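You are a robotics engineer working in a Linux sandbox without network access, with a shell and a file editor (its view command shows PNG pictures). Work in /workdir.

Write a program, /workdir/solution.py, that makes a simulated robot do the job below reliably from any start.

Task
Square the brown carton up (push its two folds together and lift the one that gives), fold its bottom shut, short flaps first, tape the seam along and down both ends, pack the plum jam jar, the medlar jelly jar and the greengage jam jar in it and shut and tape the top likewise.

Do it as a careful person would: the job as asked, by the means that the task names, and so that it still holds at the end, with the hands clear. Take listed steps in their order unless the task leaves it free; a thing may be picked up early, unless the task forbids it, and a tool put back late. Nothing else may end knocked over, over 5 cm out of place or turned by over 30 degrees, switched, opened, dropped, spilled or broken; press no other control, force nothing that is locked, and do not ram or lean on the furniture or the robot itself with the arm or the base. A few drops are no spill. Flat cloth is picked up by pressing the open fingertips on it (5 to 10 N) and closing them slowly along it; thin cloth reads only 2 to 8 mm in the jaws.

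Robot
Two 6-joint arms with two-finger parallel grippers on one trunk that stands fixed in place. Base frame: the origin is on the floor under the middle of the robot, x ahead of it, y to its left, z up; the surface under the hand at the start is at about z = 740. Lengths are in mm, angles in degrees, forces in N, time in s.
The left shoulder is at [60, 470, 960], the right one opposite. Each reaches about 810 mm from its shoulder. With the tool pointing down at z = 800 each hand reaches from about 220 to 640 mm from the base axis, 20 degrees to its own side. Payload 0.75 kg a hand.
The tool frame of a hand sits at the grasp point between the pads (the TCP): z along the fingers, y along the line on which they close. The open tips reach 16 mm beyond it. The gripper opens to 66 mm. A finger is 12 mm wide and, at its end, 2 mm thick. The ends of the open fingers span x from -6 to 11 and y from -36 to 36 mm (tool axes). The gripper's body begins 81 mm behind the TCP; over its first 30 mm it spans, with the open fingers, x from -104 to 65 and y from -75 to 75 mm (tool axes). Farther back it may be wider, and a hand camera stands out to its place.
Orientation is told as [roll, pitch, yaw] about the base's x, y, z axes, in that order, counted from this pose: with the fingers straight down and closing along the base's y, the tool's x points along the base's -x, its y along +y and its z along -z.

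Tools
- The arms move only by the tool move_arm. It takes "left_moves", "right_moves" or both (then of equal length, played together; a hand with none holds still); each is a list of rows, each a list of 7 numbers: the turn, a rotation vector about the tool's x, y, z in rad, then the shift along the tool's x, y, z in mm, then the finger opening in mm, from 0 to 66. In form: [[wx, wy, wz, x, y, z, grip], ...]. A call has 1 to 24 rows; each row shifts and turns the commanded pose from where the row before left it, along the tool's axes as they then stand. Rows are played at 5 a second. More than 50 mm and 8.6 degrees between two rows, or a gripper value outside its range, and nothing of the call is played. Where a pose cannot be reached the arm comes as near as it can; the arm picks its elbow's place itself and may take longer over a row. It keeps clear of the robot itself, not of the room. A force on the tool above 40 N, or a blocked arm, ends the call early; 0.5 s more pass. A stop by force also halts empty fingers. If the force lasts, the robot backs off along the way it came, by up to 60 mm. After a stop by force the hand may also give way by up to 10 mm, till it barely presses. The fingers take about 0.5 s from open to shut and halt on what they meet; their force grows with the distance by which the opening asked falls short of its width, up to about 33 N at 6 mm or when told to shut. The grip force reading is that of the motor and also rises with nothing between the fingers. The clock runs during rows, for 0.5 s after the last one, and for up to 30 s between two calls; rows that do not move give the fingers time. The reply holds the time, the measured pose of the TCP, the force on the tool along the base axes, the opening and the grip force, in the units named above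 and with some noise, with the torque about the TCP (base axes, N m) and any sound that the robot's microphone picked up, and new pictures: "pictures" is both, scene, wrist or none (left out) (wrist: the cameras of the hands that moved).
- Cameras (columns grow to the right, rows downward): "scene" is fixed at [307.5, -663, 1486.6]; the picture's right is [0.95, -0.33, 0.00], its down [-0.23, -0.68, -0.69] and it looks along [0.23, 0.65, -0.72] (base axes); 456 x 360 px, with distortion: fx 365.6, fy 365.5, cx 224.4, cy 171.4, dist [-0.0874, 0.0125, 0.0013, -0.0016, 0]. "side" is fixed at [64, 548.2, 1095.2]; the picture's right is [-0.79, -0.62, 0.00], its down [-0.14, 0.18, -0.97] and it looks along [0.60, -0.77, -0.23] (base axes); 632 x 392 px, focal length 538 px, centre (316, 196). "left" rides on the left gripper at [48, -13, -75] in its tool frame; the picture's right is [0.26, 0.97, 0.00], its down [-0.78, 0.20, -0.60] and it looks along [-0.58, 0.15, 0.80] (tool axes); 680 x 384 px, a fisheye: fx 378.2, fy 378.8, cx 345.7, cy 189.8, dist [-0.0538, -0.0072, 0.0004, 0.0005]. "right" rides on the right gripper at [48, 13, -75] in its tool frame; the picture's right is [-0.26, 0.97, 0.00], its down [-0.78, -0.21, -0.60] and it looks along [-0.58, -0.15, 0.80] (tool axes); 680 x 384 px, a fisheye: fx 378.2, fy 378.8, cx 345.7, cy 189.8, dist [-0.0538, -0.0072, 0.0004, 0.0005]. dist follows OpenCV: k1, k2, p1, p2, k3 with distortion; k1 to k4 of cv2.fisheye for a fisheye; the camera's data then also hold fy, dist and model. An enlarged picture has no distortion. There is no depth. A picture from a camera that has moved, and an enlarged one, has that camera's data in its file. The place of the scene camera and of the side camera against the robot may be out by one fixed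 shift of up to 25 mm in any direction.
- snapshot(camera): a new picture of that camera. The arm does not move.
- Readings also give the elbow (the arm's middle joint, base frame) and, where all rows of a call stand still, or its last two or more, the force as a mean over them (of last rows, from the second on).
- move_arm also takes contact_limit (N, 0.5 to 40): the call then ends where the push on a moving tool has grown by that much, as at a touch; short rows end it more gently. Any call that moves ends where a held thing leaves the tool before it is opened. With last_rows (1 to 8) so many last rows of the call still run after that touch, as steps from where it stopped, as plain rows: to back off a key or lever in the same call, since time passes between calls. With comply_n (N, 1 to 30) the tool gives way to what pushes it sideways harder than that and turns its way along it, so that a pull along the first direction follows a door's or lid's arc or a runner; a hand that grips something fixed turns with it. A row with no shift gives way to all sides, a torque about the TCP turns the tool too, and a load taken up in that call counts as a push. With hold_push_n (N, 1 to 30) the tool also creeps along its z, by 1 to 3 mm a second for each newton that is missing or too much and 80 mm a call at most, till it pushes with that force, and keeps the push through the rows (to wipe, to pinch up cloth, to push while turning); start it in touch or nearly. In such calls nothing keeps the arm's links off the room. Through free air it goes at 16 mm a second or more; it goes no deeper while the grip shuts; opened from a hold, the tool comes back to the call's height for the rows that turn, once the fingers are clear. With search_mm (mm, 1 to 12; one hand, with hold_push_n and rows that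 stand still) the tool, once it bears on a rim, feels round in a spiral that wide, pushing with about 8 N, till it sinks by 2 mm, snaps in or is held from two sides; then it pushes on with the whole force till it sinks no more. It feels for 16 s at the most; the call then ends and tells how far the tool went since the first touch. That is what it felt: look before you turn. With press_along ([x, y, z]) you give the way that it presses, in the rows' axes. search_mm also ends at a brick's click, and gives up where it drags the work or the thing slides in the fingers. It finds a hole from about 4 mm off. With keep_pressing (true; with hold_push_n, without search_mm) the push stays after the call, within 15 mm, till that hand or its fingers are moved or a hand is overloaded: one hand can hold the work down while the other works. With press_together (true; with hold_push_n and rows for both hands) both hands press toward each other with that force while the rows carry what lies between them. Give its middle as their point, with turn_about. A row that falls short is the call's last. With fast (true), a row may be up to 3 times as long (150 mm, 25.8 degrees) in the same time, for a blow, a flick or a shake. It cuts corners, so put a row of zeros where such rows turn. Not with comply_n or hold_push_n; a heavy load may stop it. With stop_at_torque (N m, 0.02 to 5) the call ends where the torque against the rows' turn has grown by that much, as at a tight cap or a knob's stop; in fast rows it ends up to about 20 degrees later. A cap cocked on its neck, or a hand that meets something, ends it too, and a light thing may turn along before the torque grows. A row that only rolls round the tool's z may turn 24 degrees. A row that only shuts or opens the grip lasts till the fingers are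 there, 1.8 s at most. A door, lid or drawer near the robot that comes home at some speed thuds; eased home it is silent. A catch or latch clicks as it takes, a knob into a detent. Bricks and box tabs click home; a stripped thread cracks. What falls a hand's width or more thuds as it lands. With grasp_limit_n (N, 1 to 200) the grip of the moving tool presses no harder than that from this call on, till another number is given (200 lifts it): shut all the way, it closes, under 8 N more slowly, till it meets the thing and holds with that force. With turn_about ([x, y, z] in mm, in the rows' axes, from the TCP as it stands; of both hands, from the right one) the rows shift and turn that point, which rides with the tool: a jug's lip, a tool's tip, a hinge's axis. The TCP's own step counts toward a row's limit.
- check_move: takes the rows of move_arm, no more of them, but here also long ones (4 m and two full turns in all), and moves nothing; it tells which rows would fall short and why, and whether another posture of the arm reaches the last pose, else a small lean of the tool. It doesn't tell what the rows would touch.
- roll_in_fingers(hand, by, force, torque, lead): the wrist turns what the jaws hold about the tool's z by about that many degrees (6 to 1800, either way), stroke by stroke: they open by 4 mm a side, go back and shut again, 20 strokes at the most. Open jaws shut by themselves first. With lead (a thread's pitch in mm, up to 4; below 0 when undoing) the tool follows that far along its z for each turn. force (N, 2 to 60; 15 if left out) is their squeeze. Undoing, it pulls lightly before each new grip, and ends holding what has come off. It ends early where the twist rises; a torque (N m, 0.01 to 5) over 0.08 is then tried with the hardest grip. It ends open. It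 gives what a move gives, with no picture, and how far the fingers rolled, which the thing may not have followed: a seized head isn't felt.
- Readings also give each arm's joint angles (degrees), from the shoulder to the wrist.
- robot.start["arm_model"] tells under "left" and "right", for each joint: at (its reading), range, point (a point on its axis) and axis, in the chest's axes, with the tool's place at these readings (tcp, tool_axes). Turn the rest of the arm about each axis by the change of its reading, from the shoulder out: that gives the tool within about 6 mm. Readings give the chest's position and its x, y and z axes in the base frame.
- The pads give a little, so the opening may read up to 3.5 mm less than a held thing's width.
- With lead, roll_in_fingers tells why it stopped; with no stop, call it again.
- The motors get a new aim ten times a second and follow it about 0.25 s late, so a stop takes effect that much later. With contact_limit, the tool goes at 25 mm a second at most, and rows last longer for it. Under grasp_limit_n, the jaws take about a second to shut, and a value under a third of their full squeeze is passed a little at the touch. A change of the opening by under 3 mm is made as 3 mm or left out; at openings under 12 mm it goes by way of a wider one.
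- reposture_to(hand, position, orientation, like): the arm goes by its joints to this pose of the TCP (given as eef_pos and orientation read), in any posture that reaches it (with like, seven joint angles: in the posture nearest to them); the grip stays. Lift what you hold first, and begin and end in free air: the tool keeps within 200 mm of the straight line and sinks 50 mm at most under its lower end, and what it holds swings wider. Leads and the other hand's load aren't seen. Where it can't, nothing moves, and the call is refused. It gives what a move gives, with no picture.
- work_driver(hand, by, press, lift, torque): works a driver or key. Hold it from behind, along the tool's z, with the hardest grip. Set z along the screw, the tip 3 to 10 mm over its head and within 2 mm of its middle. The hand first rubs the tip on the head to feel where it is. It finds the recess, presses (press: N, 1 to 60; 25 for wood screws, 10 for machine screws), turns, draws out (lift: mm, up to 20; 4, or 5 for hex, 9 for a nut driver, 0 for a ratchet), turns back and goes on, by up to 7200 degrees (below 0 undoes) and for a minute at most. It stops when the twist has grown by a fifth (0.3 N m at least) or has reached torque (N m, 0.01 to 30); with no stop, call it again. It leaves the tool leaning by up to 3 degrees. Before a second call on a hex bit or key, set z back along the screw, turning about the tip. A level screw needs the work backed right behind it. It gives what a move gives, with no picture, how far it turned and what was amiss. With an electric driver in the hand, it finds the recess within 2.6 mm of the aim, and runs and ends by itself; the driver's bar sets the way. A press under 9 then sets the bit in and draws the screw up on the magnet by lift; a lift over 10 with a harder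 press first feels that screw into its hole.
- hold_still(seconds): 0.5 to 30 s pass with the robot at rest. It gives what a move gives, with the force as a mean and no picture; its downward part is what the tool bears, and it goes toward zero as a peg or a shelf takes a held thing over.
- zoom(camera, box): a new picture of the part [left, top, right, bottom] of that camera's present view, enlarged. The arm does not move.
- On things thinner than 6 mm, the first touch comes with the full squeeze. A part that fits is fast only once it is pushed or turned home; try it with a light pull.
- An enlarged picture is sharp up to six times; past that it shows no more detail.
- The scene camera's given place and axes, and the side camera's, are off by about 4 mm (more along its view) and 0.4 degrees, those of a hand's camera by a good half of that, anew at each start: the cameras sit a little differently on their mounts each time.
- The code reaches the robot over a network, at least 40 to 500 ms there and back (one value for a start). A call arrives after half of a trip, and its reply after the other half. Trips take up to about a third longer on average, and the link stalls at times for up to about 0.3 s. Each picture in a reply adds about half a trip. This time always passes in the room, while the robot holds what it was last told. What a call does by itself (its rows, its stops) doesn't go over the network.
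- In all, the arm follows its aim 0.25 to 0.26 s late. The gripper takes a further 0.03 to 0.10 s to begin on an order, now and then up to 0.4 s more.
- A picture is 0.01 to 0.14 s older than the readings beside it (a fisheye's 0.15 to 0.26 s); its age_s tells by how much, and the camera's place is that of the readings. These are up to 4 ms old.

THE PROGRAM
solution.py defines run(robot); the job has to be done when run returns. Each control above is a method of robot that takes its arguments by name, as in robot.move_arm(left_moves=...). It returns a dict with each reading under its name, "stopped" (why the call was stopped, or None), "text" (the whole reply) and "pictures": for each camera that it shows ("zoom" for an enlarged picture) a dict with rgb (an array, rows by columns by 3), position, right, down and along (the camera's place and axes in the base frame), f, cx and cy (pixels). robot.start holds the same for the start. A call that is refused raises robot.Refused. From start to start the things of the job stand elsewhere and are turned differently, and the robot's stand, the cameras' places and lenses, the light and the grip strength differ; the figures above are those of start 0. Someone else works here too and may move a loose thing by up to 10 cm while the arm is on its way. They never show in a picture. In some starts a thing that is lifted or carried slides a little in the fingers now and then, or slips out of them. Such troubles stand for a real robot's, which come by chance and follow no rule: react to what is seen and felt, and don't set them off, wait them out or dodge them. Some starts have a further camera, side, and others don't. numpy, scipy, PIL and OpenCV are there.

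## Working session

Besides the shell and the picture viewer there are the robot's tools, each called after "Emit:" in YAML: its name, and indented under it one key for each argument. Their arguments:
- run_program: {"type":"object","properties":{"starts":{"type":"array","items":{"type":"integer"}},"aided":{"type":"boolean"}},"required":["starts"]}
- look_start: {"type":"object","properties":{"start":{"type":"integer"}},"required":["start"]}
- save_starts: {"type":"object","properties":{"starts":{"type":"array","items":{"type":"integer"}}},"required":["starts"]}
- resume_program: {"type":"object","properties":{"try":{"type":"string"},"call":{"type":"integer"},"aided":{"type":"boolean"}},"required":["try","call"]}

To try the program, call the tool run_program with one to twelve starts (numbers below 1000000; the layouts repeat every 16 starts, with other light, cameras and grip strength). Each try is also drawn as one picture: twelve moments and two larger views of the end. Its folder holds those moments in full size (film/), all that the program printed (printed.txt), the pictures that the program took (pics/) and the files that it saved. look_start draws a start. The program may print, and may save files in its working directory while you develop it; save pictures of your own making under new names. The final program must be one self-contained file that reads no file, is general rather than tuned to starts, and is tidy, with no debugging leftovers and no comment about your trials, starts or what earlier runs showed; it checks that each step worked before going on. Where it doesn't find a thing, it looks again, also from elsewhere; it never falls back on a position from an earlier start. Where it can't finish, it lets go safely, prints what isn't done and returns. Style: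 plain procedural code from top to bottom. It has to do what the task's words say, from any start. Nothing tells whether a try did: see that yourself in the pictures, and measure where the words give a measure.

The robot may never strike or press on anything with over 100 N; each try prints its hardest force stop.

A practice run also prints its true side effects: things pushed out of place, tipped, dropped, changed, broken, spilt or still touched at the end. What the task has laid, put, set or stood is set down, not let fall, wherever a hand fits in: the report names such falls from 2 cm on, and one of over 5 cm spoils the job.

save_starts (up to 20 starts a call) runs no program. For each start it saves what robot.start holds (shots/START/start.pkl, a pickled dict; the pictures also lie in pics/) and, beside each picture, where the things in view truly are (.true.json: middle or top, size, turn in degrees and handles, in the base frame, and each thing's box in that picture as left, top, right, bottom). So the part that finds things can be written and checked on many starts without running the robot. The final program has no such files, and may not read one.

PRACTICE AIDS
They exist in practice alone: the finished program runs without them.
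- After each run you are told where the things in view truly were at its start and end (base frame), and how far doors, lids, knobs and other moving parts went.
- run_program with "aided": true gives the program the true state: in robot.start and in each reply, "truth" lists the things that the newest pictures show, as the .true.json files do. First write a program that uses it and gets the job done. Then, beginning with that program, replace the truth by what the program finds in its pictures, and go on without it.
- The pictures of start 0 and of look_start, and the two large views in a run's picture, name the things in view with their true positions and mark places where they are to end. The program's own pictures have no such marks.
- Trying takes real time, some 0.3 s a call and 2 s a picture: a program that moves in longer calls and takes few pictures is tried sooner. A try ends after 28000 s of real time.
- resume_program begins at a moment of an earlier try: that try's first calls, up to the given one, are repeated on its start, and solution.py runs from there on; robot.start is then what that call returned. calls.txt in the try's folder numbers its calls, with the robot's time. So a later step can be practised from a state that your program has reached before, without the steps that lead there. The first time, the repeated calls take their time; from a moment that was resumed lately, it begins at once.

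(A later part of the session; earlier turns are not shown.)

View /workdir/v/a.png

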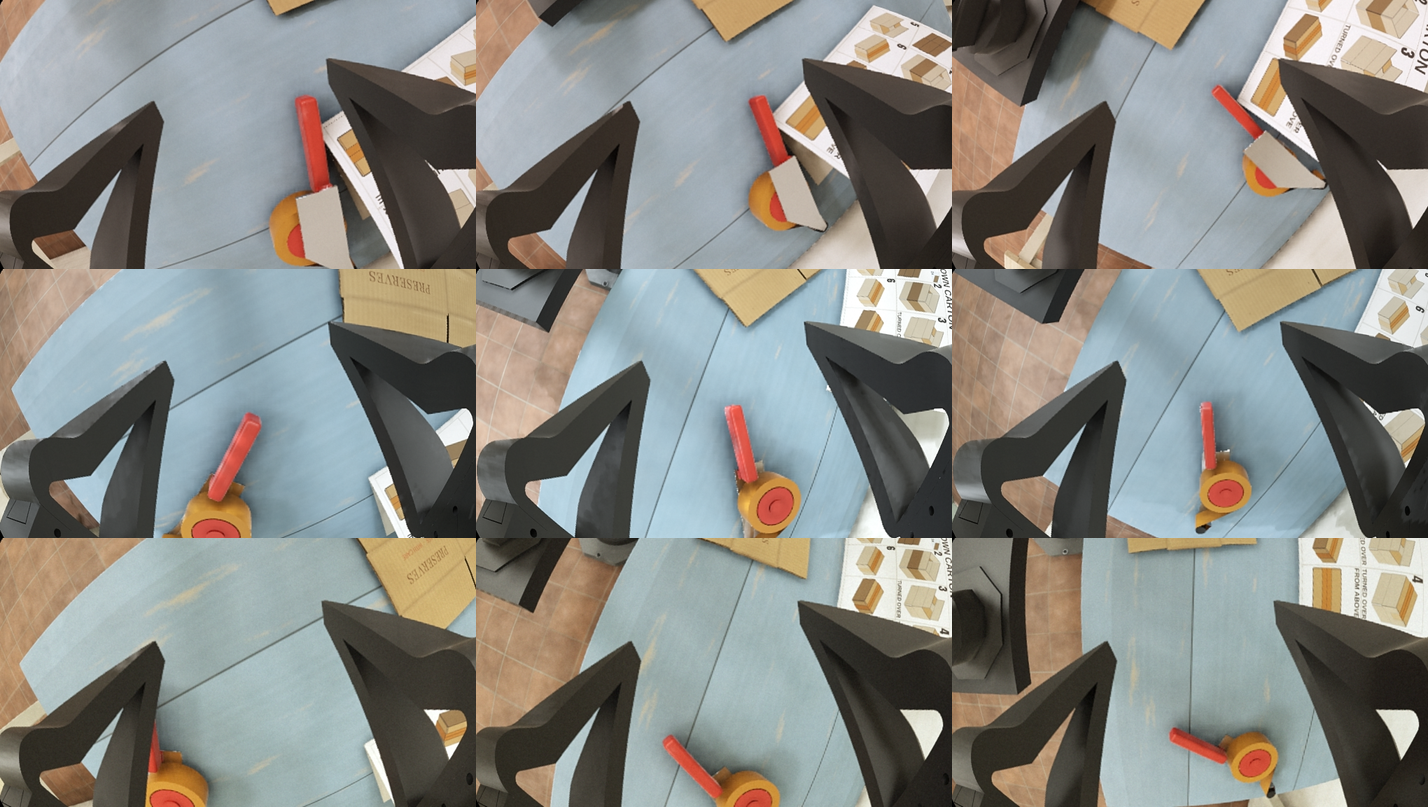

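```bash
cd /workdir; cat src/h_tape.py
```

```text
# ---------------------------------------------------------------- the tape gun

GUN_WEIGHT, ROLLER, GUN_TAIL = 4.7, 12.0, 281.0
GUN_EASE = 17  # An easy grip lets the gun droop all the way.
GUN_BALLS = np.array([(-104 + u, 57 + v, 0, 40) for u in (-20, 20) for v in (-20, 20)] + [
    (0, 5, 14, 20), (0, 5, -12, 20), (-35, 20, 0, 28), (-150, 0, -18, 14)] + [(u, 32, 0, 19) for u in (-180, -215, -250, -280)], float)

# Taken from above, the gun droops in the fingers till its handle's tail rests under the gripper's body.
# In the gun's frame: the fingertips as they take it and as they hold it, and the point that it turns about.
GUN_TAKEN, GUN_HELD, GUN_PIVOT, DROOP = vec(-181, 32, -25), vec(-180, 33, -23), vec(-189, 32, -12), 45
GUN_AXES = tool_axes(X * sin(DROOP) - Z * cos(DROOP), X).T
GUN_SWINGS = (0, -3, 3, -6, 6, -9, 9, -12, 12)  # Turns that may keep the wrist off its limit.
GUN_VEER = (5, -3)  # Makes up for how the gun's weight bends the hand, with the gun low and upright.
SQUINT = vec(1, 2, 2, 1, 0, 0)  # So much of the seat that the camera sees at first is put down to its mount.
ODD_SEATS = [vec(-4 - .6 * slide, 0, 2 + slide, 0, rise, 0) for slide in (0, 12, 24) for rise in (5, 20, 35)]


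def gun_at(x, y, yaw, side=1):
    """The pose of the gun as it lies with its middle at a place, on its plate (side 1) or on its roll (side -1)."""
    axes = turn(Z * yaw) @ turn(X * 90 * (1 - side)) @ turn(Y * 2 * (1 - side))
    return vec(x, y, TABLE + 28.5 + 1.5 * side) - axes @ GUN_MIDDLE, axes


def put_gun(pose):
    S.gun, S.things["gun"] = pose, [(gun_middle(pose), pose[1], vec(154, 63, 29))]


def twist_of(axes, push):
    """How a press with the roller and the gun's own weight turn it in the soft pads, in tool axes."""
    torque = np.cross(axes @ S.point["right"], -push) + np.cross(axes @ S.load["right"][:, :3].mean(0), -Z * GUN_WEIGHT)
    twist = 18 * torque @ axes[:, 2] / 1000
    return turn(vec(0, .8 * max(twist - 4, 0), twist))


def held_gun(x, twist):
    """The gun's pose in tool axes, if it is shifted and turned by x from its usual seat and twisted."""
    axes = twist @ turn(x[3:]) @ GUN_AXES
    return GUN_AXES @ (GUN_PIVOT - GUN_HELD) + x[:3] - axes @ GUN_PIVOT, axes


def seat_gun(x):
    S.seat, (roller, axes) = x, held_gun(x, np.eye(3))
    S.point["right"], S.load["right"], S.weight["right"] = roller, carried(GUN_BALLS, (roller, axes)), GUN_WEIGHT


def see_gun():
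    """Finds in the right hand's own picture how the gun sits in its fingers."""
    view = look("right")
    view.clear[:] = thousandths(1)
    p, R = where("right")
    twist = twist_of(R, S.push["right"])

    def fit(seat):
        def model(view, x):
            roller, axes = held_gun(seat + x, twist)
            return view, solids((p + R @ roller, R @ axes), GUN_PARTS)

        x, _, share = fit_outline([view], model, vec(3, 1.5, 3, 3.5, 3.5, 8), (24, 16, 10, 6, 4, 2.5, 1.5, 1.5))
        return seat + x, share

    seat, share = fit((S.seat + S.squint) * vec(1, 1, 1, 1, 1, 0))
    if share < .8:
        seat, share = max((seat, share + .08), *map(fit, ODD_SEATS), key=lambda found: found[1])
    note("   seat", seat, share, S.reply["right_grip_force"])  #D
    if share > .6:
        seat_gun(seat - S.squint)
    if share <= .6 or abs(GUN_AXES[:, 2] @ S.seat[:3]) > 16:
        raise Trouble("the tape gun does not sit in the fingers as it should")


def roller_at(s, height, pitch, press=0, down=0):
    """The right hand's waypoint for the roller at s along the seam and at a height over the flaps.

    pitch is how steeply the gun points down; the roller presses along the seam and downward.
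    """
    along, left = seam()
    nose, push = along * cos(pitch) - Z * sin(pitch), along * press - Z * down
    gun = np.column_stack([nose, np.cross(nose, left), -left])
    roller, axes = held_gun(S.seat, twist_of(gun @ GUN_AXES.T, push))
    R = gun @ axes.T
    spot = S.box.middle + along * s + Z * (HALF_HEIGHT + height) + left * np.interp(pitch, (25, 90), GUN_VEER)
    return goal("right", (spot - R @ roller, R), None, push)


def roll(*steps, pressing=None, times=1):
    """Rolls along steps of roller_at; then trims the orders, except in the direction of pressing."""
    glide(*[roller_at(*step) for step in steps], speed=4, spin=2.5)
    for _ in range(times if pressing is not None else 0):
        if correct("right", 2.5, .6, pressing) > 1.5 and times > 1:
            glide(goal("right"), goal("right"))
    note(steps[-1], "lag", np.round(np.array([seam()[0], Z, -seam()[1]]) @ lag("right")))  #D
    roller_truth()  #D


def fit_gun(views, place, yaw, side=1):
    def model(view, x):
        return view, solids(gun_at(*vec(*place[:2], yaw) + x, side), GUN_FROM_ABOVE[side])

    x, _, share = fit_outline(views, model, vec(8, 8, 3), (16, 10, 6, 4, 2.5, 1.5))
    note("gun", vec(*place[:2], yaw) + x, x, share, D.last.get("red tape gun", {}).get("centre"), D.last.get("red tape gun", {}).get("yaw"))  #D
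    return gun_at(*vec(*place[:2], yaw) + x, side), share


def gun_middle(pose):
    return pose[0] + pose[1] @ GUN_MIDDLE


def recheck_gun():
    """A last look from over the gun. Returns its pose as it shows from there."""
    seen, share = fit_gun([look("right")], gun_middle(S.gun), azimuth(S.gun[1][:, 0]), np.sign(S.gun[1][2, 2]))
    if (share < .5 or norm(gun_middle(seen) - gun_middle(S.gun)) > 14) and S.tries < 2:
        raise Trouble("the tape gun is not where it was")
    return seen if share > .5 else S.gun


def locate_gun():
    """Finds the gun where it was left, or else farther and farther round about."""
    def sought(side):
        place, yaw, score = search(views, gun_marks(side), target, reach, range(0, 360, 4))
        pose, share = fit_gun(views, place, yaw, side)
        note("   score", score, side)  #D
        return pose, score + share

    views, thought = [], gun_middle(S.gun)
    for target, bearing, distance, reach in ((thought, 150, 320, 130), (thought, 200, 420, 200), (vec(290, -330, TABLE), -20, 430, 300),
                                             (vec(520, -480, TABLE), 200, 480, 400), (vec(500, -200, TABLE), -90, 480, 400)):
        with suppress(Unreachable):
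            face("right", target, bearing, 72, distance)
        views.append(look("right"))
        pose, fit = max(map(sought, (1, -1)), key=lambda found: found[1])
        if fit > 1.45 - .08 * len(views):
            if S.gun_home is None or norm(gun_middle(pose) - thought) > 40 and not S.gun_astray:
                S.gun_home = pose
            put_gun(pose)
            return
    raise Trouble("the tape gun is not to be seen")


def gun_grasp(swing):
    return S.gun[0] + S.gun[1] @ GUN_TAKEN, S.gun[1] @ tool_axes(-Z, heading(swing))


def fetch_gun():
    swing, (_, q) = first_that_works(
        lambda swing: posture("right", [[moved(gun_grasp(swing), Z * 90), gun_grasp(swing)]], 44, but=["gun"], spare=4), GUN_SWINGS)
    travel("right", q, 44)
    recheck_gun()
    pose = gun_grasp(swing)
    go("right", moved(pose, Z * 55))
    settle("right")
    go("right", pose, speed=10)
    settle("right")
    take_hold("right", "tape gun", GUN_EASE)
    del S.things["gun"]
    S.gun_astray, S.squint = True, np.zeros(6)
    S.weight["right"], S.load["right"] = GUN_WEIGHT / 2, NOWHERE
    go("right", moved(pose, Z * 200), speed=8)
    seat_gun(S.squint)
    grip("right", 0, grasp_limit_n=FULL_GRIP)
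    see_gun()
    if S.seat[4] > 5:
        grip("right", 0, grasp_limit_n=GUN_EASE * .7)
        wait(1)
        grip("right", 0, grasp_limit_n=FULL_GRIP)
        see_gun()
    S.squint = np.clip(S.seat, -SQUINT, SQUINT)
    seat_gun(S.seat - S.squint)


def return_gun():
    """Sets the gun's nose down first and lowers its handle."""
    middle, (roller, axes) = gun_middle(S.gun_home), held_gun(S.seat * vec(1, 0, 1, 0, 1, 0), np.eye(3))
    held, hanging = -roller @ axes, DROOP - S.seat[4]

    def pose(swing, droop, height=0):
        axes, edge = turn(Z * swing) @ S.gun_home[1], vec(8, 0, -28)
        return (middle + axes @ (edge - GUN_MIDDLE + Z * height) + turn(axes[:, 1] * droop) @ axes @ (held - edge),
                axes @ tool_axes(-Z, X))

    swing, (_, q) = first_that_works(
        lambda swing: posture("right", [[pose(swing, hanging, 50), pose(swing, 20), pose(swing, 0)]], 18, spare=4), GUN_SWINGS)
    travel("right", q, pace=.6)
    settle("right")
    go("right", pose(swing, hanging), speed=8)
    S.weight["right"] = GUN_WEIGHT / 2
    go("right", pose(swing, hanging * 2 / 3), pose(swing, hanging / 3), speed=8)
    S.weight["right"] = 0
    go("right", pose(swing, 0, -1), speed=8)
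    settle("right")
    let_go("right", 44)
    shift("right", Z * 100)
    axes = turn(Z * swing) @ S.gun_home[1]
    put_gun((middle - axes @ GUN_MIDDLE, axes))


def tail_pose(gun, back, camera, lean=0, droop=0):
    """The fingertips round the handle, so far back from the roller, of a gun that is tipped up on its nose by droop."""
    nose, across = unit(level(gun[1][:, 0])), unit(level(gun[1][:, 1]))
    ahead = (nose * 30 + Z * 7) * ramp(droop, 60, 90)  # The nose is trailed at first, since an upright gun cannot give way.
    pivot = level(gun[0] + gun[1] @ vec(8, 32, 0)) + Z * TABLE + ahead + turn(np.cross(Z, nose) * droop) @ (Z * 22 - nose * back)
    axes = turn(np.cross(nose, Z) * (lean + droop * .6)) @ tool_axes(-Z, np.cross(across, Z) * camera)
    return pivot + axes[:, 2] * 13, axes


def carry_gun_home():
    """Lifts the gun by its handle till it hangs, and lays it down in its place. Held by the very tail, it can be turned over."""
    def plan(choice):
        back, camera, lean, swing = choice
        side = np.sign((S.gun_home if back == GUN_TAIL else S.gun)[1][2, 2])
        home = gun_at(*gun_middle(S.gun_home)[:2], azimuth(S.gun_home[1][:, 0]) + swing, side)
        grasp = tail_pose(S.gun, back, camera, lean)
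        out = level(grasp[0] - SHOULDER["right"])
        hang = level(SHOULDER["right"]) + unit(out) * np.clip(norm(out), 300, 440) + Z * (TABLE + back + 30), tail_pose(S.gun, back, camera)[1]
        down = [tail_pose(home, back, camera, 0, droop) for droop in range(90, -1, -10)]
        return (posture("right", [[moved(grasp, Z * 90), grasp, hang]], 50, but=["gun"], least=0, spare=4)[1], hang,
                posture("right", [[moved(down[0], Z * 35), *down]], 22, but=["gun"], least=0, spare=4)[1], down, home)

    rest("left")
    choices = [(back, camera, lean, swing) for back in (GUN_TAIL, 250, 220) for lean in (0, 20, -20, 40, -40)
               for camera in (1, -1) for swing in (0, 15, -15)]
    (back, camera, lean, _), (first, hang, second, down, home) = first_that_works(plan, choices)
    travel("right", first, 50)
    grasp = tail_pose(recheck_gun(), back, camera, lean)
    go("right", moved(grasp, Z * 50))
    settle("right")
    go("right", grasp, speed=10)
    settle("right")
    take_hold("right", "tape gun", GUN_EASE)
    del S.things["gun"]
    S.weight["right"], S.load["right"] = GUN_WEIGHT, NOWHERE
    go("right", moved(grasp, Z * 100), hang, speed=10)
    gun_truth("lifted")  #D
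    grip("right", 0, grasp_limit_n=FULL_GRIP)
    S.load["right"] = np.array([(0, 0, back - up, radius) for up, radius in ((200, 25), (126, 75), (50, 45))], float)
    travel("right", second, pace=.5)
    settle("right")
    gun_truth("hang")  #D
    for pose, share in zip(down, (1, .8, .6, .4, .4, .3, .3, .2, .1, 0)):
        S.weight["right"] = GUN_WEIGHT * share
        if not go("right", pose, speed=8):
            raise Trouble("the tape gun does not lie down")
        gun_truth(share)  #D
    settle("right")
    let_go("right", 50)
    shift("right", Z * 100)
    put_gun(home)


def stow_gun():
    """Sees to it that the gun lies where it was found."""
    for _ in range(4):
        locate_gun()
        if norm(gun_middle(S.gun) - gun_middle(S.gun_home)) < 35 and norm(turn_of(S.gun[1] @ S.gun_home[1].T)) < 22:
            S.gun_astray = False
            return
        carry_gun_home()
    raise Trouble("the tape gun does not lie in its place")


def lift_left():
    slacken("left")
    p, R = aimed("left")
    glide(goal("left", (p + Z * 8, R), None, STILL), goal("left", (p + Z * 50 - R[:, 2] * 25, R)))


def hold_long_flaps():
    """The left fingertips press both long flaps shut near the robot's end of the seam."""
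    along, left = seam()
    spot = S.box.middle + Z * HALF_HEIGHT - along * 55
    choices = [leaning(-along, 35, camera) for camera in (along, -along)]
    number, q = posture("left", [[(spot + Z * z, axes) for z in (80, 0)] for axes in choices], but=["carton"])
    travel("left", q, 46)
    recheck("left")
    go("left", (spot + Z * 48, choices[number]))
    settle("left")
    glide(*[goal("left", (spot + Z * z, choices[number]), opening, -Z * push)
            for z, opening, push in ((22, 46, 10), (10, 34, 14), (1, 24, 17))], speed=4)
    settle("left", most=5)
    truth("held")  #D
    S.maybe = flap_shapes()[:1]
    set_flaps(90, along, -along, left, -left)


def hold_carton():
    """The left fingertips press the carton on the table, beside the seam."""
    along, left = seam()
    pose = S.box.middle + Z * HALF_HEIGHT + along * 30 + left * 50, leaning(Y, 40, -Y)
    travel("left", posture("left", [[moved(pose, Z * 60), pose]], 0, but=["carton"])[1], 0)
    go("left", moved(pose, Z * 8))
    glide(goal("left", pose, None, -Z * 16), speed=3)


def lay_tape():
    """Rolls up the far wall, along the seam and down the near wall, and tips the gun to cut."""
    along, wall = seam()[0], LENGTH / 2 + CARD + ROLLER
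    way = [(135, 0, 90), (wall, -45, 90), (wall, 12, 90), (-92, 12, 84), (-wall, 12, 30), (-wall, -48, 32), (-wall - 8, -48, 70)]
    travel("right", posture("right", [[roller_at(*step)["right"][0] for step in way]], 18, but=["carton"])[1], pace=.6)
    see_gun()
    hold_long_flaps()
    roll((wall + 9, -45, 90), pressing=STILL, times=2)
    roll((wall, -45, 90, -1), (wall, -45, 90, -5), pressing=along, times=2)
    roll((wall, -25, 90, -5, -1), pressing=along)
    roll((wall, -6, 90, -3, -1.5), pressing=along)
    slacken("right")
    roll((113, 3, 90, -2.5, -1.5), (106, 10, 90, -2.5, -1.5), (101, 13, 90, -2.5, -1), (92, 13, 90, -2))
    see_gun()
    roll((89, 14, 90, -2), pressing=STILL)
    roll((88, ROLLER, 90, -1.5, 7), pressing=Z)
    see_gun()
    roll((8, ROLLER, 90, -1.5, 7), pressing=Z)
    lift_left()
    hold_carton()
    roll((-45, ROLLER, 88, -1.5, 7), pressing=Z)
    roll((-92, ROLLER, 84, -1.5, 7), pressing=Z)
    roll((-92, ROLLER, 80, -1.5, 4), (-91, ROLLER, 64, -1.5, 3), pressing=Z)
    see_gun()
    roll((-92, ROLLER, 45, -2, 2.5), pressing=Z)
    see_gun()
    slacken("right")
    roll((-102, 12, 38, -2.5), (-112, 12, 30, -2.5))
    for height in (-20, -27, -34):
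        roll((-120, 4, 25, -1, 1), (-120, height, 25, 0, 1))
        see_gun()
        roll((-wall, height, 25, 5), pressing=along, times=2)
        if lag("right") @ along < 12:
            break
        slacken("right")
        roll((-100, 14, 25), (-122, 14, 25))
    else:
        raise Trouble("the roller does not stay on the near wall")
    see_gun()
    roll((-wall, -17, 25, 6), pressing=along, times=2)
    for height, pitch in ((-25, 25), (-36, 26), (-48, 29)):
        roll((-wall, height, pitch, 5.5, 1), pressing=along)
        see_gun()
    roll(*[(-wall - max(0, 24.5 * sin(pitch) - 11.5 * cos(pitch) - ROLLER), -48, pitch, 3) for pitch in (40, 52, 60, 70)])
    slacken("right")
    roll((-150, -48, 70), (-150, 30, 60))
    lift_left()


def tape_shows(hand, points, bearings, elevation):
    """Whether the carton is warmer in colour at all the points than to both sides of them."""
    left, taped = seam()[1], np.zeros(len(points), bool)
    for bearing in bearings:
        face(hand, points[~taped][:7].mean(0), bearing, elevation, 270)
        view = look(hand)
        uv = project(view, points + vec(-42, -10, 10, 42)[:, None, None] * left)
        warmth, clear = sample(view.warmth, uv), sample(view.clear, uv).min(0) > .99
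        contrast = warmth[1:3].min(0) - warmth[::3].max(0)
        note("tape", np.round(contrast * 100 * clear))  #D
        taped |= clear & (contrast > .12)
        if taped.all():
            return True
    return False


def is_taped():
    along = seam()[0]
    top, down = S.box.middle + Z * HALF_HEIGHT, row(-Z * 10, -Z * 38, 8)
    bearing, end = azimuth(along), along * (LENGTH / 2 + CARD)
    rest("right")
    so_far = (tape_shows("left", top - end + down, bearing + vec(150, 175), 40)
              and tape_shows("left", top + row(-along * 90, along * 90, 13), bearing + vec(160, 160, 115, 90), 75))
    rest("left")
    return so_far and tape_shows("right", top + end + down, bearing + vec(-40, -15), 50)


def tape_seam():
    stow_gun()
    stand_at(work_place(), WORK_BEARING, upper_end(S.box))
    if not (S.tries and is_taped()):
        fetch_gun()
        lay_tape()
        return_gun()
        survey()
        if not is_taped():
            raise Trouble("the tape does not cover the seam and both ends")
    along, left = seam()
    set_flaps(90, along, -along, left, -left)
```

```bash
cd /workdir; cat src/i_job.py; cat dev/x33.py
```

```text
# ---------------------------------------------------------------- the job

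def raise_hand(hand):
    p, R = aimed(hand)
    for way in (Z * 60 - R[:, 2] * 30, Z * 60, -R[:, 2] * 40):
        with suppress(Trouble):
            return glide(goal(hand, push=STILL), goal(hand, (p + way, R)), speed=10)


def back_off():
    """Takes the hands off the work, puts back what they hold and brings the arms to rest."""
    slacken(*HANDS)
    glide({hand: (None, None, STILL) for hand in HANDS})
    for hand in HANDS:
        thing = S.held[hand]
        if thing == "jar" and not S.weight[hand]:
            put_jar(S.taken[0], jar_at(where(hand)[0]))
        if thing == "tape gun" and not S.weight[hand]:
            put_gun(gun_at(*where(hand)[0][:2], azimuth(S.gun[1][:, 0])))
        if thing == "carton" or not S.weight[hand]:
            let_go(hand, max(S.opening[hand], min(width(hand) + 20, 66)))
        raise_hand(hand)
    for hand in HANDS:
        if S.held[hand] == "jar":
            set_jar_down(hand, S.jars[S.taken[0]], S.taken[1])
        if S.held[hand] == "tape gun":
            rest("left")
            return_gun()
        rest(hand)


def attempt(step):
    """Does a step. Where it goes wrong, backs off, looks at the carton anew and tries again. Tells whether it is done."""
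    for tries in range(8):
        S.tries = tries
        try:
            if tries:
                back_off()
            if tries and step is not find_things:
                survey(12, 12)
            step()
            return True
        except (Trouble, S.robot.Refused) as trouble:
            print("Trouble: %s." % trouble)
            note("TROUBLE", step.__name__, str(trouble), "t", str(S.reply["time_s"]))  #D
    return False


STEPS = (("find the things", find_things), ("move the jars aside", park_jars), ("lay the carton ready", place_flat_carton),
         ("square it up", square_up), ("stand it bottom up", lambda: stand_at(work_place(), WORK_BEARING, -1)),
         ("fold its bottom shut", lambda: shut_flaps(-1)), ("tape its bottom", tape_seam), ("lay the tape gun aside", stow_gun),
         ("pack the jars", pack_jars), ("fold its top shut", lambda: shut_flaps(1)), ("tape its top", tape_seam),
         ("put the tape gun back", stow_gun))


def run(robot):
    begin(robot)
    done = 0
    done = resumed()  #D
    while done < len(STEPS) and attempt(STEPS[done][1]):
        done += 1
        checkpoint(done)  #D
    print("Not done: %s." % ", ".join(words for words, _ in STEPS[done:]) if STEPS[done:] else "The carton is packed and taped.")
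    try:
        if STEPS[done:]:
            back_off()
        rest(*HANDS)
    except (Trouble, robot.Refused) as trouble:
        print("The arms stay where they are: %s." % trouble)
def experiment():
    find_things(); locate_gun(); home=S.gun_home; m=gun_middle(home); yaw=azimuth(home[1][:,0]); checkpoint('a')
    for k,(dx,dy,dyaw,side) in enumerate(((0,0,0,-1),(0,0,0,1),(-10,-20,-50,-1),(0,0,0,1))):
        S.gun_home=gun_at(m[0]+dx,m[1]+dy,yaw+dyaw,side); note('FLIP',k,m[:2]+vec(dx,dy),yaw+dyaw,side)
        try: S.tries=0; carry_gun_home(); S.gun_astray=True; locate_gun()
        except Trouble as e: note('TROUBLE',str(e)); back_off(); gun_truth('after'); shot('scene','trouble'); locate_gun()
    checkpoint('b')
    S.gun_home=home; real=globals()['gun_truth']
    def drop(tag):
        if tag==1: go('right',moved(aimed('right'),-Z*4),speed=3); let_go('right',50); shift('right',Z*60); raise Trouble('let go')
    globals()['gun_truth']=drop
    try: carry_gun_home()
    except Trouble as e: note(str(e))
    real('toppled'); rest('right'); r=shot('scene','toppled'); note(D.T.get('red tape gun')); checkpoint('c')
    for b,d in ((150,320),(200,420),(120,480)):
        with suppress(Trouble): face('right',m,b,72,d); look('right')
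```

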